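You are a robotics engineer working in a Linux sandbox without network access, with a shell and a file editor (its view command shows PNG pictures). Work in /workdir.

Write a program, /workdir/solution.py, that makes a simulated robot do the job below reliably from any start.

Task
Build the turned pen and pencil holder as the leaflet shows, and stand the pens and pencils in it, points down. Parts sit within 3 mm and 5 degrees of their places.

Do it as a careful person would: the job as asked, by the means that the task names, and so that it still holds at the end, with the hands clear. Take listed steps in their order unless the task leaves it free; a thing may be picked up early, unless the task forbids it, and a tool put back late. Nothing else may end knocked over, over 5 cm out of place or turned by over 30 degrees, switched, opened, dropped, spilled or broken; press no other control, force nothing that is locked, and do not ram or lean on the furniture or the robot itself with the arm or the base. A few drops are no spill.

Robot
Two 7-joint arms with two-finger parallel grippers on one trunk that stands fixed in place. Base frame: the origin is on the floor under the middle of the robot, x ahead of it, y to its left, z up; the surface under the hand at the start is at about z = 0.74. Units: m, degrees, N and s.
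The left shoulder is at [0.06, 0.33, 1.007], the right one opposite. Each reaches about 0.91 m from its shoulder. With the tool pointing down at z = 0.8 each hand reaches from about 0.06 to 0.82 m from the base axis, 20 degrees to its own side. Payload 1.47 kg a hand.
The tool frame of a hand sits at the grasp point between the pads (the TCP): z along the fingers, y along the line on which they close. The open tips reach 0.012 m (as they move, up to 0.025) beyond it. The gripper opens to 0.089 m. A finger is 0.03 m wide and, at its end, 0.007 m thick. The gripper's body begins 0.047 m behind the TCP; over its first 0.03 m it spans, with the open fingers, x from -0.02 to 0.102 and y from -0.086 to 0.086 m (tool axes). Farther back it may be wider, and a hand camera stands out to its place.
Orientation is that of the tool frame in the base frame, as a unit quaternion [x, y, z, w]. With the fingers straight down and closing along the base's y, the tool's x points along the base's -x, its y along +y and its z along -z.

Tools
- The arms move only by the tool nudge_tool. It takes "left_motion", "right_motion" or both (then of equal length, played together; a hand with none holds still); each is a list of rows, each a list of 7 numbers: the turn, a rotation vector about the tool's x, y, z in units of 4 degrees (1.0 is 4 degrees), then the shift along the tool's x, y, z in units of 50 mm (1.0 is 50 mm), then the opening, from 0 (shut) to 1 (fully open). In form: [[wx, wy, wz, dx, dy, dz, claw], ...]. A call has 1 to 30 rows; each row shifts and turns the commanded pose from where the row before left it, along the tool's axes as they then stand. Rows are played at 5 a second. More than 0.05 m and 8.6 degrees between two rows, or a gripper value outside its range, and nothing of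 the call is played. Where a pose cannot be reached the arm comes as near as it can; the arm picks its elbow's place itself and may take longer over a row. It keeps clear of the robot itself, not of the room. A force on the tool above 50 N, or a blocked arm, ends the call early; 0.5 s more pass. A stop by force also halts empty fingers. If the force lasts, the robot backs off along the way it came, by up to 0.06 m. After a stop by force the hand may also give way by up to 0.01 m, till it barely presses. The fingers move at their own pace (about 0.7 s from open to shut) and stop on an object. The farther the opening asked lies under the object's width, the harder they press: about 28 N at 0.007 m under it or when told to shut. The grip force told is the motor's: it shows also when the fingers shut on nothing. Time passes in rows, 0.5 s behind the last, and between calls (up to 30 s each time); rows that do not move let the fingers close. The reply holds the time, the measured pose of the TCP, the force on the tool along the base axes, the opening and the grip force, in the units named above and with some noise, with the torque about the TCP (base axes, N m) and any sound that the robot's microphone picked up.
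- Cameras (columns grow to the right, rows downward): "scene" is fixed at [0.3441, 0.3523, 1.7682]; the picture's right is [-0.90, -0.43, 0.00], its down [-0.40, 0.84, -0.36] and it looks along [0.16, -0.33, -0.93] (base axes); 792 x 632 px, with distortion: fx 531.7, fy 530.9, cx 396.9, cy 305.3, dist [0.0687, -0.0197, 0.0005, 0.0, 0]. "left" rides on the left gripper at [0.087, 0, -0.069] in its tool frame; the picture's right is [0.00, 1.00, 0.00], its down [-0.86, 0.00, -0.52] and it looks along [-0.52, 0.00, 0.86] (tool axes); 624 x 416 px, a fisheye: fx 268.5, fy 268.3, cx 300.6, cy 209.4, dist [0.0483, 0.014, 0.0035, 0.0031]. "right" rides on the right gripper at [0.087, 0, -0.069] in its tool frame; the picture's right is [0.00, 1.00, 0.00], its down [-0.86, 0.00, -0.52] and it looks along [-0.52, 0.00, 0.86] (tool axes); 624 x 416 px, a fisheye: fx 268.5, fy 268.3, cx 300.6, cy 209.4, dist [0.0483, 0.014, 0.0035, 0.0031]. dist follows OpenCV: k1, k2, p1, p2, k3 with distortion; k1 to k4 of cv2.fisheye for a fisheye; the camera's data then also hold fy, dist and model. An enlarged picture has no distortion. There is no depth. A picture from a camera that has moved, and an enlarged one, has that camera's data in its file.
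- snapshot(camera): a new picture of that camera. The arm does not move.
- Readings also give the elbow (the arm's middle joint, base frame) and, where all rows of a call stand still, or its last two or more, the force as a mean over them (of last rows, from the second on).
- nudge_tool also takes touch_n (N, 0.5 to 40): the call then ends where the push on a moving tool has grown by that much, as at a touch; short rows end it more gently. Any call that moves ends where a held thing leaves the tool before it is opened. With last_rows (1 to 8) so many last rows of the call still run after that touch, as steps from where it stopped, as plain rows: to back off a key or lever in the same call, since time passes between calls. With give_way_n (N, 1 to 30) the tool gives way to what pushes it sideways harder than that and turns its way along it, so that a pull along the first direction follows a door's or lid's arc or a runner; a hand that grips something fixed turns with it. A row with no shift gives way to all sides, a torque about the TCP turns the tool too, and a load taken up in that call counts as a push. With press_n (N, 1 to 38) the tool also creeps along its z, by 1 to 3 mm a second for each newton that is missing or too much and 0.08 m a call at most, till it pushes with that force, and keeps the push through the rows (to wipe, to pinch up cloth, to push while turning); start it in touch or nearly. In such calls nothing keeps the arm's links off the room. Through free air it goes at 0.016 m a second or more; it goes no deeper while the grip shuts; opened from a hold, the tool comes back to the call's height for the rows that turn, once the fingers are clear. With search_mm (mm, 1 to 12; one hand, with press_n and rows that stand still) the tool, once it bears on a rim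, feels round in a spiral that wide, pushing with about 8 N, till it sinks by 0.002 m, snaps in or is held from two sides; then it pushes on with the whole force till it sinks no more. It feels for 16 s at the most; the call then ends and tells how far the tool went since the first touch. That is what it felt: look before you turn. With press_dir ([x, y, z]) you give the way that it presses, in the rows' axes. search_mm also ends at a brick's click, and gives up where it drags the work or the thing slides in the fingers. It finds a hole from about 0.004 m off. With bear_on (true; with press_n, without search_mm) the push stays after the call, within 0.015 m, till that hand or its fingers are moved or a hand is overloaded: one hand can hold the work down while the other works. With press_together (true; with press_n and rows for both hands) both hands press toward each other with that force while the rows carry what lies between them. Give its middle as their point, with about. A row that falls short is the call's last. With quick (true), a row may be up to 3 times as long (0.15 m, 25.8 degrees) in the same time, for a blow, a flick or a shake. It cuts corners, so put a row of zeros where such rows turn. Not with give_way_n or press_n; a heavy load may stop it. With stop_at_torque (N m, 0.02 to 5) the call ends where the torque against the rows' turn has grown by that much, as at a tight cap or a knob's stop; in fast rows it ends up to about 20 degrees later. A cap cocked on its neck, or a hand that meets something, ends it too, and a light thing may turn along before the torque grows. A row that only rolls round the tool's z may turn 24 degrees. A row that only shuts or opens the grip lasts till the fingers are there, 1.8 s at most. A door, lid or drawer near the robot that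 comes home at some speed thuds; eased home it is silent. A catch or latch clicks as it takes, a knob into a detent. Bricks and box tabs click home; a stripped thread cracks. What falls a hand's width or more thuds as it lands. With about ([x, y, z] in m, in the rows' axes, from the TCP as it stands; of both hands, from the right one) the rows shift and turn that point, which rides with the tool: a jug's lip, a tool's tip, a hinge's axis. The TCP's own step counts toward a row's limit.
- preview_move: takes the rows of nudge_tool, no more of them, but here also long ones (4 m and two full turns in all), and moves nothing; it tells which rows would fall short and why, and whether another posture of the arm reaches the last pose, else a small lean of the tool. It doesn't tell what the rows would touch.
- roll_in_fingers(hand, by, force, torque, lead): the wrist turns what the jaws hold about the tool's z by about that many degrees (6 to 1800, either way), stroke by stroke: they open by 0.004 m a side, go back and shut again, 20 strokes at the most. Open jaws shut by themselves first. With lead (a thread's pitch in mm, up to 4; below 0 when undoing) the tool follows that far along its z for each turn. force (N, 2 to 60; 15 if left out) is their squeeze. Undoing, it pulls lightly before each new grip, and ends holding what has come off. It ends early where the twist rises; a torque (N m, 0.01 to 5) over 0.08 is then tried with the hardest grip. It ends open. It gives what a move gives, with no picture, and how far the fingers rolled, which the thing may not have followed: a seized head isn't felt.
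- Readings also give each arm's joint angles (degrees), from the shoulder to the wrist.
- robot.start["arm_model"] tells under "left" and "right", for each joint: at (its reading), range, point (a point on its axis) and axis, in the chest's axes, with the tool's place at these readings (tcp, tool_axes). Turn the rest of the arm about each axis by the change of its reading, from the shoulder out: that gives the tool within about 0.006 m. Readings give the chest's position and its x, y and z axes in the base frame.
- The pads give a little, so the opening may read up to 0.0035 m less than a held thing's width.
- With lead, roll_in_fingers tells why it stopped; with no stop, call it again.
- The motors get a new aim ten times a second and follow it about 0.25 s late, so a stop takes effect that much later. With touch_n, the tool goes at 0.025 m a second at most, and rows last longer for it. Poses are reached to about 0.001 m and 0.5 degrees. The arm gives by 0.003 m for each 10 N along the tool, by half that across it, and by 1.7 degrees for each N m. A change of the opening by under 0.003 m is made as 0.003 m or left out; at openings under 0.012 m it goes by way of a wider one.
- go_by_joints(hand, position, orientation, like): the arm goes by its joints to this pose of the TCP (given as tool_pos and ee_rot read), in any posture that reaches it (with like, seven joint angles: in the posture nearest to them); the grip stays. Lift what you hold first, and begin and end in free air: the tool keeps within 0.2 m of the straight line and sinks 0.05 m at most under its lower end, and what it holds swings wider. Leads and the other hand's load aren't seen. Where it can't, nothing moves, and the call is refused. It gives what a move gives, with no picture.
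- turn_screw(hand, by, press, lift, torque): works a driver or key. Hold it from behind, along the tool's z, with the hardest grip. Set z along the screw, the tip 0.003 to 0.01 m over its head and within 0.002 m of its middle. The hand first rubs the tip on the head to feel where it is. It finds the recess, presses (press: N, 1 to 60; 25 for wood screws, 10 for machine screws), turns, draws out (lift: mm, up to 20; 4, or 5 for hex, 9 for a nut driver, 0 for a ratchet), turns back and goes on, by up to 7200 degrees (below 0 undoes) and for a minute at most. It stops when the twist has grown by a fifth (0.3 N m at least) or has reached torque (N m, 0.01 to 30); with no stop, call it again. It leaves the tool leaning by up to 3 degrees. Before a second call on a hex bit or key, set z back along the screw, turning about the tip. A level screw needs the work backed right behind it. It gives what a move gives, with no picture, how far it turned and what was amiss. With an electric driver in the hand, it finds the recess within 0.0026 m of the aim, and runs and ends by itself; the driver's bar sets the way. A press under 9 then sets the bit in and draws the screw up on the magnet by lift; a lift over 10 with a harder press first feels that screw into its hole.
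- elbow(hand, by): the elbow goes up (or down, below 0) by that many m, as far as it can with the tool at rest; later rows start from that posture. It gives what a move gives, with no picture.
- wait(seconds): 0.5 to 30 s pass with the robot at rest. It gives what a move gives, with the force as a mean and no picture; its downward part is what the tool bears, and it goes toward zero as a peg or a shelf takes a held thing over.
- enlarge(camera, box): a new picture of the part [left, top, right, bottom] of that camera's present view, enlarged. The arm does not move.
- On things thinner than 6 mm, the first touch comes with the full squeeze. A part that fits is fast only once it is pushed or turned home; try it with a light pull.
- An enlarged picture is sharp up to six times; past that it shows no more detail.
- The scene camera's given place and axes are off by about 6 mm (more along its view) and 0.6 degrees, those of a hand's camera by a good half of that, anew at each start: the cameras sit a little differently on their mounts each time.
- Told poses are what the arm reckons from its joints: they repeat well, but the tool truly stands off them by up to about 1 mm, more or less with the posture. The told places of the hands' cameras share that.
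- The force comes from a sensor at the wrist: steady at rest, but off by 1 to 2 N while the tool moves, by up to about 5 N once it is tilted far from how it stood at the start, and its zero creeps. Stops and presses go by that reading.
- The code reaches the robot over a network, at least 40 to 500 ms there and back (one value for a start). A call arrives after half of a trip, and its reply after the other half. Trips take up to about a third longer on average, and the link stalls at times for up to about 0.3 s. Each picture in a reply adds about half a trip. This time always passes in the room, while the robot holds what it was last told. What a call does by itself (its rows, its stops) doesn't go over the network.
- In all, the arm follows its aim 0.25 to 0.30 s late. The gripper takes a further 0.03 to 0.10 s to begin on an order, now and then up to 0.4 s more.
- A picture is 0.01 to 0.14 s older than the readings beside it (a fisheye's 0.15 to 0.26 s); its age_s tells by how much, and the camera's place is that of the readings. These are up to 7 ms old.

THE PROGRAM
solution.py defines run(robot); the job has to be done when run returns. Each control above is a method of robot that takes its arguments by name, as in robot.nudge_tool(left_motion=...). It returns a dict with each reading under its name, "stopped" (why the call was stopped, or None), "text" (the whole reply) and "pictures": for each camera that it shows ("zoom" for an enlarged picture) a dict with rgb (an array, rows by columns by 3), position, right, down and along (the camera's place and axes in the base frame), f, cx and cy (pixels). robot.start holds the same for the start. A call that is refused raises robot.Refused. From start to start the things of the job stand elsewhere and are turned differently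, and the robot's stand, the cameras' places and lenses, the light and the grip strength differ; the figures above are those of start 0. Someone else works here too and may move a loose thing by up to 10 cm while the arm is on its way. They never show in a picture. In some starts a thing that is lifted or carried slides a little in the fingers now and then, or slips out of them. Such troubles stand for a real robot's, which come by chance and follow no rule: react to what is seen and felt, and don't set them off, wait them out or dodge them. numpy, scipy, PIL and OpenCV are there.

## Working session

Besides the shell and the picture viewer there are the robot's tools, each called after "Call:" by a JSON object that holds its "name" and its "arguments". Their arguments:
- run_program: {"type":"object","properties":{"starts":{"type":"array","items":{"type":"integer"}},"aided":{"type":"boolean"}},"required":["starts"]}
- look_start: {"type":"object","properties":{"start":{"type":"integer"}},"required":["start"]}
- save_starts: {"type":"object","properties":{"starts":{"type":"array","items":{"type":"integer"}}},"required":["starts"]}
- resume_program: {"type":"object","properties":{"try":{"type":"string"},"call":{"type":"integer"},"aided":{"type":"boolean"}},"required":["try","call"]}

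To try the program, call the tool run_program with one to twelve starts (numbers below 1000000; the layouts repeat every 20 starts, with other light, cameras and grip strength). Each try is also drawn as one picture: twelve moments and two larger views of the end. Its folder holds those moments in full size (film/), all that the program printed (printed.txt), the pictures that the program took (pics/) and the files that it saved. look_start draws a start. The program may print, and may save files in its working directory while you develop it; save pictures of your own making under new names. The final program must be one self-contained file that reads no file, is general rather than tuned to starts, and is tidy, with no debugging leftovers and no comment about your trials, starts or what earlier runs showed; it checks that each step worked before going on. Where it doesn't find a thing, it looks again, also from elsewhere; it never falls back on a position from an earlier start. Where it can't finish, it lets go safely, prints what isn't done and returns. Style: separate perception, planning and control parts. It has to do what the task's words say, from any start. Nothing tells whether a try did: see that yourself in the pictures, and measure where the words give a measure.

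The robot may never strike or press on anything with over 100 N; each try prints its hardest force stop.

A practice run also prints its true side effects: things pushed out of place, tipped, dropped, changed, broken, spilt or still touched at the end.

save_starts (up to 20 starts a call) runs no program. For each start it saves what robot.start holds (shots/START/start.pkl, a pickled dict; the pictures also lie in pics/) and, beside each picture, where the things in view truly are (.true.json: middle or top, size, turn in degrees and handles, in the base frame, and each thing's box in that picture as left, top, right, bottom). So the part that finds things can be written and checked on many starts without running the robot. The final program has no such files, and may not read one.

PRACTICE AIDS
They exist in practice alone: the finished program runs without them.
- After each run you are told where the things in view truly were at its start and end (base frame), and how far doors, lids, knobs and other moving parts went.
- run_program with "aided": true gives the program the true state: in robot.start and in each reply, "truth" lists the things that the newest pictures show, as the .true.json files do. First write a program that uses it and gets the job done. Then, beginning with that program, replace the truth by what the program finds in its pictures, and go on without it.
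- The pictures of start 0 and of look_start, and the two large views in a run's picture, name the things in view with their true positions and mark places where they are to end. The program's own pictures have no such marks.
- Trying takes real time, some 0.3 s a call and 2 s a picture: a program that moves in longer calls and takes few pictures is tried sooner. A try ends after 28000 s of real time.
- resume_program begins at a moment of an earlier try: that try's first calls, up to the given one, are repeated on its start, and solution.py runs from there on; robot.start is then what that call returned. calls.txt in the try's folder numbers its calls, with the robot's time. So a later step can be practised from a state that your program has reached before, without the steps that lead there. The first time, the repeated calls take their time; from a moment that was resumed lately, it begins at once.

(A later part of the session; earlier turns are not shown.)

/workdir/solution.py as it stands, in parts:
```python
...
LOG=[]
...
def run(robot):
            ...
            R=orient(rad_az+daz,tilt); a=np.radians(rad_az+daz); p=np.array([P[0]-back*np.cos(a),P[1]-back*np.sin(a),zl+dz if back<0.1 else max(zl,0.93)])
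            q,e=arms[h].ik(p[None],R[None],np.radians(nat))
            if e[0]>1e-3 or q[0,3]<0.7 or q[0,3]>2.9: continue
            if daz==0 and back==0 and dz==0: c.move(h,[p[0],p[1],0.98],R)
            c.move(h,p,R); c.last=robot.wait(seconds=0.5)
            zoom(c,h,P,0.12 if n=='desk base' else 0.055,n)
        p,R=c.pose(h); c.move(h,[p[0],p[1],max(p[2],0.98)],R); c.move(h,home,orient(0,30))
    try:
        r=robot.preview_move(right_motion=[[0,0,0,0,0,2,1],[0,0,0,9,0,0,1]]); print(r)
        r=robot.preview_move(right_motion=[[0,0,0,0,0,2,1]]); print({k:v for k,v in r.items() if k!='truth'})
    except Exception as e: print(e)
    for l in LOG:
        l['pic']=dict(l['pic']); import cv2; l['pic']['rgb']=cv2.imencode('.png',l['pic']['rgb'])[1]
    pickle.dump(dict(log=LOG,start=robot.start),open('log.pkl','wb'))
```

Call:
{"name": "run_program", "arguments": {"starts": [20], "aided": true}}

```text
start 20: the program ran to its end; ended at 83 s after 68 calls; force stops 0; side effects: none; picture: runs/007_start20/film.png
truly, at the start (base frame, m): desk base middle [0.594, -0.001, 0.75], turned -93.0 degrees; cup foot middle [0.575, 0.192, 0.76], turned 80.0 degrees; walnut band middle [0.702, 0.379, 0.748], turned 139.0 degrees; tall maple ring middle [0.717, 0.221, 0.757], turned -96.0 degrees; red band middle [0.433, 0.389, 0.748], turned 44.0 degrees; grooved cup rim middle [0.406, 0.056, 0.751], turned 76.0 degrees; drilled top middle [0.504, -0.203, 0.76], turned -49.0 degrees; paper clip dish middle [0.733, -0.133, 0.752], turned -149.0 degrees; turned pen middle [0.623, -0.256, 0.819], turned 89.0 degrees; green pencil middle [0.661, -0.255, 0.826], turned 89.0 degrees; turned pen middle [0.702, -0.257, 0.819], turned 89.0 degrees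; green pencil middle [0.742, -0.256, 0.826], turned 89.0 degrees; turned pen middle [0.782, -0.259, 0.819], turned 89.0 degrees; green pencil middle [0.821, -0.259, 0.826], turned 89.0 degrees; star knob middle [0.515, -0.465, 0.752], turned 90.0 degrees; drying block middle [0.723, -0.257, 0.765], turned -91.0 degrees
truly, at the end (base frame, m): desk base middle [0.594, -0.001, 0.75], turned -93.0 degrees; cup foot middle [0.575, 0.192, 0.76], turned 80.0 degrees; walnut band middle [0.702, 0.379, 0.748], turned 139.0 degrees; tall maple ring middle [0.717, 0.221, 0.757], turned -96.0 degrees; red band middle [0.433, 0.389, 0.748], turned 44.0 degrees; grooved cup rim middle [0.406, 0.056, 0.751], turned 76.0 degrees; drilled top middle [0.504, -0.203, 0.76], turned -49.0 degrees; paper clip dish middle [0.733, -0.133, 0.752], turned -149.0 degrees; turned pen middle [0.623, -0.256, 0.819], turned 89.0 degrees; green pencil middle [0.661, -0.255, 0.826], turned 89.0 degrees; turned pen middle [0.702, -0.257, 0.819], turned 89.0 degrees; green pencil middle [0.742, -0.256, 0.826], turned 89.0 degrees; turned pen middle [0.782, -0.259, 0.819], turned 89.0 degrees; green pencil middle [0.821, -0.259, 0.826], turned 89.0 degrees; star knob middle [0.515, -0.465, 0.752], turned 90.0 degrees; steel collar middle [0.515, -0.555, 0.745], turned 90.0 degrees
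rm is stretched; short by 0.136 m and 0.0 degrees; no clear posture reaches the last pose from here)', 'truth': [{'name': 'desk base', 'centre': [0.594, -0.001, 0.75], 'size': [0.19, 0.11, 0.02], 'yaw': -93.0, 'tilt': 0, 'foot_top_z': [0.74, 0.76]}, {'name': 'cup foot', 'centre': [0.575, 0.192, 0.76], 'size': [0.08, 0.08, 0.041], 'yaw': 80.0, 'tilt': 0, 'foot_top_z': [0.74, 0.781]}, {'name': 'walnut band', 'centre': [0.702, 0.379, 0.748], 'size': [0.08, 0.08, 0.016], 'yaw': 139.0, 'tilt': 0, 'foot_top_z': [0.74, 0.756]}, {'name': 'tall maple ring', 'centre': [0.717, 0.221, 0.757], 'size': [0.08, 0.08, 0.035], 'yaw': -96.0, 'tilt': 0, 'foot_top_z': [0.74, 0.775]}, {'name': 'red band', 'centre': [0.433, 0.389, 0.748], 'size': [0.08, 0.08, 0.016], 'yaw': 44.0, 'tilt': 0, 'foot_top_z': [0.74, 0.756]}, {'name': 'grooved cup rim', 'centre': [0.406, 0.056, 0.751], 'size': [0.08, 0.08, 0.023], 'yaw': 76.0, 'tilt': 0, 'foot_top_z': [0.74, 0.763]}, {'name': 'drilled top', 'centre': [0.504, -0.203, 0.76], 'size': [0.077, 0.077, 0.039], 'yaw': -49.0, 'tilt': 0, 'foot_top_z': [0.74, 0.779]}, {'name': 'paper clip dish', 'centre': [0.733, -0.133, 0.752], 'size': [0.056, 0.056, 0.025], 'yaw': -149.0, 'tilt': 0, 'foot_top_z': [0.74, 0.765]}, {'name': 'turned pen', 'centre': [0.623, -0.256, 0.819], 'size': [0.011, 0.011, 0.145], 'yaw': 89.0, 'tilt': 1, 'foot_top_z': [0.746, 0.891]}, {'name': 'green pencil', 'centre': [0.661, -0.255, 0.826], 'size': [0.008, 0.008, 0.16], 'yaw': 89.0, 'tilt': 1, 'foot_top_z': [0.746, 0.906]}, {'name': 'turned pen', 'centre': [0.702, -0.257, 0.819], 'size': [0.011, 0.011, 0.145], 'yaw': 89.0, 'tilt': 1, 'foot_top_z': [0.746, 0.891]}, {'name': 'green pencil', 'centre': [0.742, -0.256, 0.826], 'size': [0.008, 0.008, 0.16], 'yaw': 89.0, 'tilt': 1, 'foot_top_z':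 [0.746, 0.906]}, {'name': 'turned pen', 'centre': [0.782, -0.259, 0.819], 'size': [0.011, 0.011, 0.145], 'yaw': 89.0, 'tilt': 1, 'foot_top_z': [0.746, 0.891]}, {'name': 'green pencil', 'centre': [0.821, -0.259, 0.826], 'size': [0.008, 0.008, 0.16], 'yaw': 89.0, 'tilt': 1, 'foot_top_z': [0.746, 0.906]}, {'name': 'star knob', 'centre': [0.515, -0.465, 0.752], 'size': [0.05, 0.05, 0.024], 'yaw': 90.0, 'tilt': 0, 'foot_top_z': [0.74, 0.764]}, {'name': 'steel collar', 'centre': [0.515, -0.555, 0.745], 'size': [0.034, 0.034, 0.01], 'yaw': 90.0, 'tilt': 0, 'foot_top_z': [0.74, 0.75]}], 'pictures': {}}
{'stopped': None, 'text': 'every row is in reach', 'every row is in reach': '', 'pictures': {}}
```

```bash
cd /workdir; cut -c1-330 runs/007_start20/printed.txt | head -5; python3 - <<'E'
s=open('solution.py').read()
i=s.index("    try:\n        r=robot.preview"); j=s.index("    for l in LOG:")
open('solution.py','w').write(s[:i]+s[j:])
E
cp solution.py dev/collect1.py
```

```text
{'stopped': None, 'text': 'right hand would fall short: row 2 (row 2: the arm is stretched; short by 0.136 m and 0.0 degrees; no clear posture reaches the last pose from here)', 'right hand would fall short': 'row 2 (row 2: the arm is stretched; short by 0.136 m and 0.0 degrees; no clear posture reaches the last pose from here)'
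{'stopped': None, 'text': 'every row is in reach', 'every row is in reach': '', 'pictures': {}}
```

Call:
{"name": "run_program", "arguments": {"starts": [21,22,23,24,25,26,28,30,33,34,38,39], "aided": true}}

```text
start 21: the program ran to its end; ended at 81 s after 60 calls; force stops 0; side effects: none; picture: runs/008_start21/film.png
truly, at the start (base frame, m): desk base middle [0.578, 0.05, 0.75], turned -88.0 degrees; cup foot middle [0.501, 0.24, 0.76], turned -5.0 degrees; walnut band middle [0.729, 0.324, 0.748], turned -76.0 degrees; tall maple ring middle [0.616, 0.212, 0.757], turned 103.0 degrees; red band middle [0.477, 0.418, 0.748], turned -122.0 degrees; grooved cup rim middle [0.724, 0.071, 0.751], turned 142.0 degrees; drilled top middle [0.457, -0.18, 0.76], turned -113.0 degrees; paper clip dish middle [0.407, 0.106, 0.752], turned -132.0 degrees; turned pen middle [0.563, -0.251, 0.819], turned 119.0 degrees; green pencil middle [0.596, -0.231, 0.826], turned 119.0 degrees; turned pen middle [0.631, -0.212, 0.819], turned 119.0 degrees; green pencil middle [0.666, -0.191, 0.826], turned 119.0 degrees; turned pen middle [0.702, -0.174, 0.819], turned 119.0 degrees; green pencil middle [0.736, -0.154, 0.826], turned 119.0 degrees; drying block middle [0.65, -0.202, 0.765], turned -61.0 degrees; star knob middle [0.515, -0.415, 0.752], turned 90.0 degrees
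truly, at the end (base frame, m): desk base middle [0.578, 0.05, 0.75], turned -88.0 degrees; cup foot middle [0.501, 0.24, 0.76], turned -5.0 degrees; walnut band middle [0.729, 0.324, 0.748], turned -76.0 degrees; tall maple ring middle [0.616, 0.212, 0.757], turned 103.0 degrees; red band middle [0.477, 0.418, 0.748], turned -122.0 degrees; grooved cup rim middle [0.724, 0.071, 0.751], turned 142.0 degrees; drilled top middle [0.457, -0.18, 0.76], turned -113.0 degrees; paper clip dish middle [0.407, 0.106, 0.752], turned -132.0 degrees; turned pen middle [0.563, -0.251, 0.819], turned 119.0 degrees; green pencil middle [0.596, -0.231, 0.826], turned 119.0 degrees; turned pen middle [0.631, -0.212, 0.819], turned 119.0 degrees; green pencil middle [0.666, -0.191, 0.826], turned 119.0 degrees; turned pen middle [0.702, -0.174, 0.819], turned 119.0 degrees; green pencil middle [0.736, -0.154, 0.826], turned 119.0 degrees; star knob middle [0.515, -0.415, 0.752], turned 90.0 degrees; steel collar middle [0.515, -0.505, 0.745], turned 90.0 degrees

start 22: the program ran to its end; ended at 91 s after 66 calls; force stops 0; side effects: none; picture: runs/008_start22/film.png
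truly, at the start (base frame, m): desk base middle [0.548, 0.022, 0.75], turned -178.0 degrees; cup foot middle [0.804, 0.398, 0.76], turned -35.0 degrees; walnut band middle [0.73, 0.269, 0.748], turned -49.0 degrees; tall maple ring middle [0.602, 0.16, 0.757], turned 80.0 degrees; red band middle [0.444, 0.184, 0.748], turned -162.0 degrees; grooved cup rim middle [0.754, 0.078, 0.751], turned -65.0 degrees; drilled top middle [0.742, -0.101, 0.76], turned 43.0 degrees; paper clip dish middle [0.701, -0.298, 0.752], turned -172.0 degrees; turned pen middle [0.556, -0.208, 0.819], turned 91.0 degrees; green pencil middle [0.595, -0.206, 0.826], turned 91.0 degrees; turned pen middle [0.635, -0.206, 0.819], turned 91.0 degrees; green pencil middle [0.675, -0.203, 0.826], turned 91.0 degrees; turned pen middle [0.715, -0.204, 0.819], turned 91.0 degrees; green pencil middle [0.755, -0.203, 0.826], turned 91.0 degrees; drying block middle [0.656, -0.205, 0.765], turned -89.0 degrees; star knob middle [0.565, -0.415, 0.752], turned 90.0 degrees
truly, at the end (base frame, m): desk base middle [0.548, 0.022, 0.75], turned -178.0 degrees; cup foot middle [0.804, 0.398, 0.76], turned -35.0 degrees; walnut band middle [0.73, 0.269, 0.748], turned -49.0 degrees; tall maple ring middle [0.602, 0.16, 0.757], turned 80.0 degrees; red band middle [0.444, 0.184, 0.748], turned -162.0 degrees; grooved cup rim middle [0.754, 0.078, 0.751], turned -65.0 degrees; drilled top middle [0.742, -0.101, 0.76], turned 43.0 degrees; paper clip dish middle [0.701, -0.298, 0.752], turned -172.0 degrees; turned pen middle [0.556, -0.208, 0.819], turned 91.0 degrees; green pencil middle [0.595, -0.206, 0.826], turned 91.0 degrees; turned pen middle [0.635, -0.206, 0.819], turned 91.0 degrees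; green pencil middle [0.675, -0.203, 0.826], turned 91.0 degrees; turned pen middle [0.715, -0.204, 0.819], turned 91.0 degrees; green pencil middle [0.755, -0.203, 0.826], turned 91.0 degrees; star knob middle [0.565, -0.415, 0.752], turned 90.0 degrees; steel collar middle [0.565, -0.505, 0.745], turned 90.0 degrees

start 23: the program ran to its end; ended at 78 s after 66 calls; force stops 0; side effects: none; picture: runs/008_start23/film.png
truly, at the start (base frame, m): desk base middle [0.648, -0.031, 0.75], turned -87.0 degrees; cup foot middle [0.455, 0.026, 0.76], turned 85.0 degrees; walnut band middle [0.783, 0.354, 0.748], turned 29.0 degrees; tall maple ring middle [0.769, -0.08, 0.757], turned 89.0 degrees; red band middle [0.445, 0.34, 0.748], turned -4.0 degrees; grooved cup rim middle [0.618, 0.229, 0.751], turned -86.0 degrees; drilled top middle [0.449, -0.311, 0.76], turned 159.0 degrees; paper clip dish middle [0.574, -0.194, 0.752], turned 177.0 degrees; turned pen middle [0.584, -0.305, 0.819], turned 98.0 degrees; green pencil middle [0.622, -0.298, 0.826], turned 98.0 degrees; turned pen middle [0.662, -0.293, 0.819], turned 98.0 degrees; green pencil middle [0.702, -0.286, 0.826], turned 98.0 degrees; turned pen middle [0.741, -0.283, 0.819], turned 98.0 degrees; green pencil middle [0.781, -0.277, 0.826], turned 98.0 degrees; star knob middle [0.565, -0.465, 0.752], turned 90.0 degrees; drying block middle [0.683, -0.29, 0.765], turned -82.0 degrees
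truly, at the end (base frame, m): desk base middle [0.648, -0.031, 0.75], turned -87.0 degrees; cup foot middle [0.455, 0.026, 0.76], turned 85.0 degrees; walnut band middle [0.783, 0.354, 0.748], turned 29.0 degrees; tall maple ring middle [0.769, -0.08, 0.757], turned 89.0 degrees; red band middle [0.445, 0.34, 0.748], turned -4.0 degrees; grooved cup rim middle [0.618, 0.229, 0.751], turned -86.0 degrees; drilled top middle [0.449, -0.311, 0.76], turned 159.0 degrees; paper clip dish middle [0.574, -0.194, 0.752], turned 177.0 degrees; turned pen middle [0.584, -0.305, 0.819], turned 98.0 degrees; green pencil middle [0.622, -0.298, 0.826], turned 98.0 degrees; turned pen middle [0.662, -0.293, 0.819], turned 98.0 degrees; green pencil middle [0.702, -0.286, 0.826], turned 98.0 degrees; turned pen middle [0.741, -0.283, 0.819], turned 98.0 degrees; green pencil middle [0.781, -0.277, 0.826], turned 98.0 degrees; star knob middle [0.565, -0.465, 0.752], turned 90.0 degrees; drying block middle [0.683, -0.29, 0.765], turned -82.0 degrees

start 24: the program ran to its end; ended at 72 s after 63 calls; force stops 0; side effects: none; picture: runs/008_start24/film.png
truly, at the start (base frame, m): desk base middle [0.649, -0.137, 0.75], turned -11.0 degrees; cup foot middle [0.383, 0.15, 0.76], turned 114.0 degrees; walnut band middle [0.658, 0.15, 0.748], turned -74.0 degrees; tall maple ring middle [0.508, 0.127, 0.757], turned 159.0 degrees; red band middle [0.589, 0.278, 0.748], turned -104.0 degrees; grooved cup rim middle [0.588, 0.001, 0.751], turned 74.0 degrees; drilled top middle [0.438, -0.056, 0.76], turned 24.0 degrees; paper clip dish middle [0.404, -0.208, 0.752], turned 41.0 degrees; turned pen middle [0.624, -0.294, 0.819], turned 69.0 degrees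; green pencil middle [0.661, -0.307, 0.826], turned 69.0 degrees; turned pen middle [0.698, -0.321, 0.819], turned 69.0 degrees; green pencil middle [0.736, -0.334, 0.826], turned 69.0 degrees; turned pen middle [0.773, -0.35, 0.819], turned 69.0 degrees; green pencil middle [0.81, -0.364, 0.826], turned 69.0 degrees; star knob middle [0.515, -0.515, 0.752], turned 90.0 degrees; steel collar middle [0.515, -0.605, 0.745], turned 90.0 degrees
truly, at the end (base frame, m): desk base middle [0.649, -0.137, 0.75], turned -11.0 degrees; cup foot middle [0.383, 0.15, 0.76], turned 114.0 degrees; walnut band middle [0.658, 0.15, 0.748], turned -74.0 degrees; tall maple ring middle [0.508, 0.127, 0.757], turned 159.0 degrees; red band middle [0.589, 0.278, 0.748], turned -104.0 degrees; grooved cup rim middle [0.588, 0.001, 0.751], turned 74.0 degrees; drilled top middle [0.438, -0.056, 0.76], turned 24.0 degrees; paper clip dish middle [0.404, -0.208, 0.752], turned 41.0 degrees; turned pen middle [0.624, -0.294, 0.819], turned 69.0 degrees; green pencil middle [0.661, -0.307, 0.826], turned 69.0 degrees; turned pen middle [0.698, -0.321, 0.819], turned 69.0 degrees; green pencil middle [0.736, -0.334, 0.826], turned 69.0 degrees; turned pen middle [0.773, -0.35, 0.819], turned 69.0 degrees; green pencil middle [0.81, -0.364, 0.826], turned 69.0 degrees; star knob middle [0.515, -0.515, 0.752], turned 90.0 degrees; drying block middle [0.718, -0.329, 0.765], turned -111.0 degrees

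start 25: the program ran to its end; ended at 79 s after 66 calls; force stops 0; side effects: none; picture: runs/008_start25/film.png
truly, at the start (base frame, m): desk base middle [0.498, -0.093, 0.75], turned -172.0 degrees; cup foot middle [0.506, 0.069, 0.76], turned 82.0 degrees; walnut band middle [0.62, 0.25, 0.748], turned -128.0 degrees; tall maple ring middle [0.677, 0.122, 0.757], turned 179.0 degrees; red band middle [0.689, -0.02, 0.748], turned 96.0 degrees; grooved cup rim middle [0.705, -0.143, 0.751], turned 78.0 degrees; drilled top middle [0.639, -0.269, 0.76], turned -96.0 degrees; paper clip dish middle [0.795, -0.43, 0.752], turned 2.0 degrees; turned pen middle [0.493, -0.365, 0.819], turned 90.0 degrees; green pencil middle [0.532, -0.364, 0.826], turned 90.0 degrees; turned pen middle [0.572, -0.364, 0.819], turned 90.0 degrees; green pencil middle [0.612, -0.363, 0.826], turned 90.0 degrees; turned pen middle [0.652, -0.365, 0.819], turned 90.0 degrees; green pencil middle [0.692, -0.365, 0.826], turned 90.0 degrees; drying block middle [0.593, -0.364, 0.765], turned -90.0 degrees; star knob middle [0.565, -0.565, 0.752], turned 90.0 degrees
truly, at the end (base frame, m): desk base middle [0.498, -0.093, 0.75], turned -172.0 degrees; cup foot middle [0.506, 0.069, 0.76], turned 82.0 degrees; walnut band middle [0.62, 0.25, 0.748], turned -128.0 degrees; tall maple ring middle [0.677, 0.122, 0.757], turned 179.0 degrees; red band middle [0.689, -0.02, 0.748], turned 96.0 degrees; grooved cup rim middle [0.705, -0.143, 0.751], turned 78.0 degrees; drilled top middle [0.639, -0.269, 0.76], turned -96.0 degrees; paper clip dish middle [0.795, -0.43, 0.752], turned 2.0 degrees; turned pen middle [0.493, -0.365, 0.819], turned 90.0 degrees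; green pencil middle [0.532, -0.364, 0.826], turned 90.0 degrees; turned pen middle [0.572, -0.364, 0.819], turned 90.0 degrees; green pencil middle [0.612, -0.363, 0.826], turned 90.0 degrees; turned pen middle [0.652, -0.365, 0.819], turned 90.0 degrees; green pencil middle [0.692, -0.365, 0.826], turned 90.0 degrees; drying block middle [0.593, -0.364, 0.765], turned -90.0 degrees; star knob middle [0.565, -0.565, 0.752], turned 90.0 degrees

start 26: the program ran to its end; ended at 102 s after 66 calls; force stops 0; side effects: none; picture: runs/008_start26/film.png
truly, at the start (base frame, m): desk base middle [0.663, 0.146, 0.75], turned -7.0 degrees; cup foot middle [0.538, 0.31, 0.76], turned 44.0 degrees; walnut band middle [0.725, 0.489, 0.748], turned -151.0 degrees; tall maple ring middle [0.468, 0.141, 0.757], turned -80.0 degrees; red band middle [0.539, 0.45, 0.748], turned -54.0 degrees; grooved cup rim middle [0.695, 0.308, 0.751], turned 160.0 degrees; drilled top middle [0.694, -0.062, 0.76], turned 37.0 degrees; paper clip dish middle [0.381, 0.026, 0.752], turned -26.0 degrees; turned pen middle [0.485, -0.178, 0.819], turned 88.0 degrees; green pencil middle [0.524, -0.178, 0.826], turned 88.0 degrees; turned pen middle [0.564, -0.18, 0.819], turned 88.0 degrees; green pencil middle [0.604, -0.179, 0.826], turned 88.0 degrees; turned pen middle [0.644, -0.182, 0.819], turned 88.0 degrees; green pencil middle [0.684, -0.183, 0.826], turned 88.0 degrees; drying block middle [0.585, -0.18, 0.765], turned -92.0 degrees; star knob middle [0.515, -0.365, 0.752], turned 90.0 degrees
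truly, at the end (base frame, m): desk base middle [0.663, 0.146, 0.75], turned -7.0 degrees; cup foot middle [0.538, 0.31, 0.76], turned 44.0 degrees; walnut band middle [0.725, 0.489, 0.748], turned -151.0 degrees; tall maple ring middle [0.468, 0.141, 0.757], turned -80.0 degrees; red band middle [0.539, 0.45, 0.748], turned -54.0 degrees; grooved cup rim middle [0.695, 0.308, 0.751], turned 160.0 degrees; drilled top middle [0.694, -0.062, 0.76], turned 37.0 degrees; paper clip dish middle [0.381, 0.026, 0.752], turned -26.0 degrees; turned pen middle [0.485, -0.178, 0.819], turned 88.0 degrees; green pencil middle [0.524, -0.178, 0.826], turned 88.0 degrees; turned pen middle [0.564, -0.18, 0.819], turned 88.0 degrees; green pencil middle [0.604, -0.179, 0.826], turned 88.0 degrees; turned pen middle [0.644, -0.182, 0.819], turned 88.0 degrees; green pencil middle [0.684, -0.183, 0.826], turned 88.0 degrees; star knob middle [0.515, -0.365, 0.752], turned 90.0 degrees; steel collar middle [0.515, -0.455, 0.745], turned 90.0 degrees

start 28: the program ran to its end; ended at 73 s after 66 calls; force stops 0; side effects: none; picture: runs/008_start28/film.png
truly, at the start (base frame, m): desk base middle [0.598, -0.142, 0.75], turned -85.0 degrees; cup foot middle [0.446, -0.095, 0.76], turned 171.0 degrees; walnut band middle [0.608, 0.194, 0.748], turned 27.0 degrees; tall maple ring middle [0.489, 0.041, 0.757], turned -84.0 degrees; red band middle [0.406, 0.164, 0.748], turned -81.0 degrees; grooved cup rim middle [0.725, -0.102, 0.751], turned 11.0 degrees; drilled top middle [0.457, -0.275, 0.76], turned 135.0 degrees; paper clip dish middle [0.737, -0.235, 0.752], turned -93.0 degrees; turned pen middle [0.619, -0.417, 0.819], turned 111.0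 degrees; green pencil middle [0.655, -0.403, 0.826], turned 111.0 degrees; turned pen middle [0.692, -0.389, 0.819], turned 111.0 degrees; green pencil middle [0.729, -0.373, 0.826], turned 111.0 degrees; turned pen middle [0.767, -0.361, 0.819], turned 111.0 degrees; green pencil middle [0.804, -0.346, 0.826], turned 111.0 degrees; star knob middle [0.515, -0.565, 0.752], turned 90.0 degrees; steel collar middle [0.515, -0.655, 0.745], turned 90.0 degrees
truly, at the end (base frame, m): desk base middle [0.598, -0.142, 0.75], turned -85.0 degrees; cup foot middle [0.446, -0.095, 0.76], turned 171.0 degrees; walnut band middle [0.608, 0.194, 0.748], turned 27.0 degrees; tall maple ring middle [0.489, 0.041, 0.757], turned -84.0 degrees; red band middle [0.406, 0.164, 0.748], turned -81.0 degrees; grooved cup rim middle [0.725, -0.102, 0.751], turned 11.0 degrees; drilled top middle [0.457, -0.275, 0.76], turned 135.0 degrees; paper clip dish middle [0.737, -0.235, 0.752], turned -93.0 degrees; turned pen middle [0.619, -0.417, 0.819], turned 111.0 degrees; green pencil middle [0.655, -0.403, 0.826], turned 111.0 degrees; turned pen middle [0.692, -0.389, 0.819], turned 111.0 degrees; green pencil middle [0.729, -0.373, 0.826], turned 111.0 degrees; turned pen middle [0.767, -0.361, 0.819], turned 111.0 degrees; green pencil middle [0.804, -0.346, 0.826], turned 111.0 degrees; star knob middle [0.515, -0.565, 0.752], turned 90.0 degrees; drying block middle [0.712, -0.381, 0.765], turned -69.0 degrees

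start 30: the program ran to its end; ended at 88 s after 66 calls; force stops 0; side effects: none; picture: runs/008_start30/film.png
truly, at the start (base frame, m): desk base middle [0.561, -0.06, 0.75], turned -89.0 degrees; cup foot middle [0.397, -0.016, 0.76], turned -73.0 degrees; walnut band middle [0.696, 0.35, 0.748], turned -90.0 degrees; tall maple ring middle [0.666, 0.165, 0.757], turned 32.0 degrees; red band middle [0.536, 0.186, 0.748], turned 76.0 degrees; grooved cup rim middle [0.719, -0.095, 0.751], turned -162.0 degrees; drilled top middle [0.686, -0.24, 0.76], turned -149.0 degrees; paper clip dish middle [0.679, 0.017, 0.752], turned 149.0 degrees; turned pen middle [0.522, -0.342, 0.819], turned 87.0 degrees; green pencil middle [0.56, -0.342, 0.826], turned 87.0 degrees; turned pen middle [0.6, -0.344, 0.819], turned 87.0 degrees; green pencil middle [0.641, -0.344, 0.826], turned 87.0 degrees; turned pen middle [0.68, -0.348, 0.819], turned 87.0 degrees; green pencil middle [0.72, -0.349, 0.826], turned 87.0 degrees; star knob middle [0.515, -0.515, 0.752], turned 90.0 degrees; drying block middle [0.622, -0.345, 0.765], turned -93.0 degrees
truly, at the end (base frame, m): desk base middle [0.561, -0.06, 0.75], turned -89.0 degrees; cup foot middle [0.397, -0.016, 0.76], turned -73.0 degrees; walnut band middle [0.696, 0.35, 0.748], turned -90.0 degrees; tall maple ring middle [0.666, 0.165, 0.757], turned 32.0 degrees; red band middle [0.536, 0.186, 0.748], turned 76.0 degrees; grooved cup rim middle [0.719, -0.095, 0.751], turned -162.0 degrees; drilled top middle [0.686, -0.24, 0.76], turned -149.0 degrees; paper clip dish middle [0.679, 0.017, 0.752], turned 149.0 degrees; turned pen middle [0.522, -0.342, 0.819], turned 87.0 degrees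; green pencil middle [0.56, -0.342, 0.826], turned 87.0 degrees; turned pen middle [0.6, -0.344, 0.819], turned 87.0 degrees; green pencil middle [0.641, -0.344, 0.826], turned 87.0 degrees; turned pen middle [0.68, -0.348, 0.819], turned 87.0 degrees; green pencil middle [0.72, -0.349, 0.826], turned 87.0 degrees; drying block middle [0.622, -0.345, 0.765], turned -93.0 degrees; star knob middle [0.515, -0.515, 0.752], turned 90.0 degrees

start 33: the program ran to its end; ended at 76 s after 66 calls; force stops 0; side effects: none; picture: runs/008_start33/film.png
truly, at the start (base frame, m): desk base middle [0.576, 0.07, 0.75], turned -51.0 degrees; cup foot middle [0.561, 0.249, 0.76], turned 148.0 degrees; walnut band middle [0.739, 0.418, 0.748], turned 77.0 degrees; tall maple ring middle [0.678, 0.267, 0.757], turned 86.0 degrees; red band middle [0.603, 0.489, 0.748], turned 104.0 degrees; grooved cup rim middle [0.768, 0.154, 0.751], turned -75.0 degrees; drilled top middle [0.678, -0.274, 0.76], turned 70.0 degrees; paper clip dish middle [0.797, -0.078, 0.752], turned 82.0 degrees; turned pen middle [0.49, -0.105, 0.819], turned 85.0 degrees; green pencil middle [0.529, -0.108, 0.826], turned 85.0 degrees; turned pen middle [0.569, -0.111, 0.819], turned 85.0 degrees; green pencil middle [0.609, -0.113, 0.826], turned 85.0 degrees; turned pen middle [0.649, -0.118, 0.819], turned 85.0 degrees; green pencil middle [0.688, -0.121, 0.826], turned 85.0 degrees; drying block middle [0.59, -0.113, 0.765], turned -95.0 degrees; star knob middle [0.565, -0.415, 0.752], turned 90.0 degrees
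truly, at the end (base frame, m): desk base middle [0.576, 0.07, 0.75], turned -51.0 degrees; cup foot middle [0.561, 0.249, 0.76], turned 148.0 degrees; walnut band middle [0.739, 0.418, 0.748], turned 77.0 degrees; tall maple ring middle [0.678, 0.267, 0.757], turned 86.0 degrees; red band middle [0.603, 0.489, 0.748], turned 104.0 degrees; grooved cup rim middle [0.768, 0.154, 0.751], turned -75.0 degrees; drilled top middle [0.678, -0.274, 0.76], turned 70.0 degrees; paper clip dish middle [0.797, -0.078, 0.752], turned 82.0 degrees; turned pen middle [0.49, -0.105, 0.819], turned 85.0 degrees; green pencil middle [0.529, -0.108, 0.826], turned 85.0 degrees; turned pen middle [0.569, -0.111, 0.819], turned 85.0 degrees; green pencil middle [0.609, -0.113, 0.826], turned 85.0 degrees; turned pen middle [0.649, -0.118, 0.819], turned 85.0 degrees; green pencil middle [0.688, -0.121, 0.826], turned 85.0 degrees; star knob middle [0.565, -0.415, 0.752], turned 90.0 degrees; steel collar middle [0.565, -0.505, 0.745], turned 90.0 degrees

start 34: the program crashed; ended at 75 s after 48 calls; force stops 0; side effects: none; picture: runs/008_start34/film.png
truly, at the start (base frame, m): desk base middle [0.62, 0.15, 0.75], turned -90.0 degrees; cup foot middle [0.598, 0.37, 0.76], turned 178.0 degrees; walnut band middle [0.747, 0.547, 0.748], turned 36.0 degrees; tall maple ring middle [0.449, 0.174, 0.757], turned -143.0 degrees; red band middle [0.37, 0.335, 0.748], turned 98.0 degrees; grooved cup rim middle [0.727, 0.315, 0.751], turned 152.0 degrees; drilled top middle [0.764, 0.025, 0.76], turned 155.0 degrees; paper clip dish middle [0.889, -0.079, 0.752], turned 57.0 degrees; turned pen middle [0.565, -0.172, 0.819], turned 110.0 degrees; green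 pencil middle [0.601, -0.157, 0.826], turned 110.0 degrees; turned pen middle [0.638, -0.144, 0.819], turned 110.0 degrees; green pencil middle [0.676, -0.128, 0.826], turned 110.0 degrees; turned pen middle [0.714, -0.116, 0.819], turned 110.0 degrees; green pencil middle [0.751, -0.102, 0.826], turned 110.0 degrees; star knob middle [0.565, -0.315, 0.752], turned 90.0 degrees; drying block middle [0.658, -0.136, 0.765], turned -70.0 degrees
truly, at the end (base frame, m): desk base middle [0.62, 0.15, 0.75], turned -90.0 degrees; cup foot middle [0.598, 0.37, 0.76], turned 178.0 degrees; walnut band middle [0.747, 0.547, 0.748], turned 36.0 degrees; tall maple ring middle [0.449, 0.174, 0.757], turned -143.0 degrees; red band middle [0.37, 0.335, 0.748], turned 98.0 degrees; grooved cup rim middle [0.727, 0.315, 0.751], turned 152.0 degrees; drilled top middle [0.764, 0.025, 0.76], turned 155.0 degrees; paper clip dish middle [0.889, -0.079, 0.752], turned 57.0 degrees; turned pen middle [0.565, -0.172, 0.819], turned 110.0 degrees; green pencil middle [0.601, -0.157, 0.826], turned 110.0 degrees; turned pen middle [0.638, -0.144, 0.819], turned 110.0 degrees; green pencil middle [0.676, -0.128, 0.826], turned 110.0 degrees; turned pen middle [0.714, -0.116, 0.819], turned 110.0 degrees; green pencil middle [0.751, -0.102, 0.826], turned 110.0 degrees; drying block middle [0.658, -0.136, 0.765], turned -70.0 degrees; star knob middle [0.565, -0.315, 0.752], turned 90.0 degrees
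Traceback (most recent call last):
  File "solution.py", line 133, in run
    n=names[int(T['cup foot'][0]*1000)%len(names)]; P=T[n]
            ~~~~~~~~~~~~~~~~~~~~~~~~~~^~~~~~~~~~~
ZeroDivisionError: integer modulo by zero

start 38: the program ran to its end; ended at 78 s after 63 calls; force stops 0; side effects: none; picture: runs/008_start38/film.png
truly, at the start (base frame, m): desk base middle [0.458, -0.062, 0.75], turned -68.0 degrees; cup foot middle [0.415, 0.138, 0.76], turned -62.0 degrees; walnut band middle [0.756, 0.313, 0.748], turned 82.0 degrees; tall maple ring middle [0.603, 0.163, 0.757], turned 120.0 degrees; red band middle [0.477, 0.308, 0.748], turned -87.0 degrees; grooved cup rim middle [0.615, 0.028, 0.751], turned 97.0 degrees; drilled top middle [0.817, -0.309, 0.76], turned 164.0 degrees; paper clip dish middle [0.424, -0.258, 0.752], turned 34.0 degrees; turned pen middle [0.517, -0.258, 0.819], turned 97.0 degrees; green pencil middle [0.556, -0.252, 0.826], turned 97.0 degrees; turned pen middle [0.595, -0.247, 0.819], turned 97.0 degrees; green pencil middle [0.635, -0.24, 0.826], turned 97.0 degrees; turned pen middle [0.675, -0.237, 0.819], turned 97.0 degrees; green pencil middle [0.714, -0.232, 0.826], turned 97.0 degrees; star knob middle [0.515, -0.465, 0.752], turned 90.0 degrees; drying block middle [0.616, -0.244, 0.765], turned -83.0 degrees
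truly, at the end (base frame, m): desk base middle [0.458, -0.062, 0.75], turned -68.0 degrees; cup foot middle [0.415, 0.138, 0.76], turned -62.0 degrees; walnut band middle [0.756, 0.313, 0.748], turned 82.0 degrees; tall maple ring middle [0.603, 0.163, 0.757], turned 120.0 degrees; red band middle [0.477, 0.308, 0.748], turned -87.0 degrees; grooved cup rim middle [0.615, 0.028, 0.751], turned 97.0 degrees; drilled top middle [0.817, -0.309, 0.76], turned 164.0 degrees; paper clip dish middle [0.424, -0.258, 0.752], turned 34.0 degrees; turned pen middle [0.517, -0.258, 0.819], turned 97.0 degrees; green pencil middle [0.556, -0.252, 0.826], turned 97.0 degrees; turned pen middle [0.595, -0.247, 0.819], turned 97.0 degrees; green pencil middle [0.635, -0.24, 0.826], turned 97.0 degrees; turned pen middle [0.675, -0.237, 0.819], turned 97.0 degrees; green pencil middle [0.714, -0.232, 0.826], turned 97.0 degrees; star knob middle [0.515, -0.465, 0.752], turned 90.0 degrees; drying block middle [0.616, -0.244, 0.765], turned -83.0 degrees

start 39: the program ran to its end; ended at 76 s after 63 calls; force stops 0; side effects: none; picture: runs/008_start39/film.png
truly, at the start (base frame, m): desk base middle [0.517, 0.138, 0.75], turned -37.0 degrees; cup foot middle [0.724, 0.098, 0.76], turned 76.0 degrees; walnut band middle [0.725, 0.356, 0.748], turned 88.0 degrees; tall maple ring middle [0.434, 0.384, 0.757], turned 107.0 degrees; red band middle [0.594, 0.309, 0.748], turned 3.0 degrees; grooved cup rim middle [0.727, 0.24, 0.751], turned -21.0 degrees; drilled top middle [0.741, -0.298, 0.76], turned 11.0 degrees; paper clip dish middle [0.399, -0.246, 0.752], turned -125.0 degrees; turned pen middle [0.466, -0.106, 0.819], turned 80.0 degrees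; green pencil middle [0.504, -0.112, 0.826], turned 80.0 degrees; turned pen middle [0.543, -0.119, 0.819], turned 80.0 degrees; green pencil middle [0.583, -0.125, 0.826], turned 80.0 degrees; turned pen middle [0.622, -0.134, 0.819], turned 80.0 degrees; green pencil middle [0.661, -0.141, 0.826], turned 80.0 degrees; drying block middle [0.564, -0.123, 0.765], turned -100.0 degrees
truly, at the end (base frame, m): desk base middle [0.517, 0.138, 0.75], turned -37.0 degrees; cup foot middle [0.724, 0.098, 0.76], turned 76.0 degrees; walnut band middle [0.725, 0.356, 0.748], turned 88.0 degrees; tall maple ring middle [0.434, 0.384, 0.757], turned 107.0 degrees; red band middle [0.594, 0.309, 0.748], turned 3.0 degrees; grooved cup rim middle [0.727, 0.24, 0.751], turned -21.0 degrees; drilled top middle [0.741, -0.298, 0.76], turned 11.0 degrees; paper clip dish middle [0.399, -0.246, 0.752], turned -125.0 degrees; turned pen middle [0.466, -0.106, 0.819], turned 80.0 degrees; green pencil middle [0.504, -0.112, 0.826], turned 80.0 degrees; turned pen middle [0.543, -0.119, 0.819], turned 80.0 degrees; green pencil middle [0.583, -0.125, 0.826], turned 80.0 degrees; turned pen middle [0.622, -0.134, 0.819], turned 80.0 degrees; green pencil middle [0.661, -0.141, 0.826], turned 80.0 degrees; star knob middle [0.565, -0.415, 0.752], turned 90.0 degrees; steel collar middle [0.565, -0.505, 0.745], turned 90.0 degrees
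```

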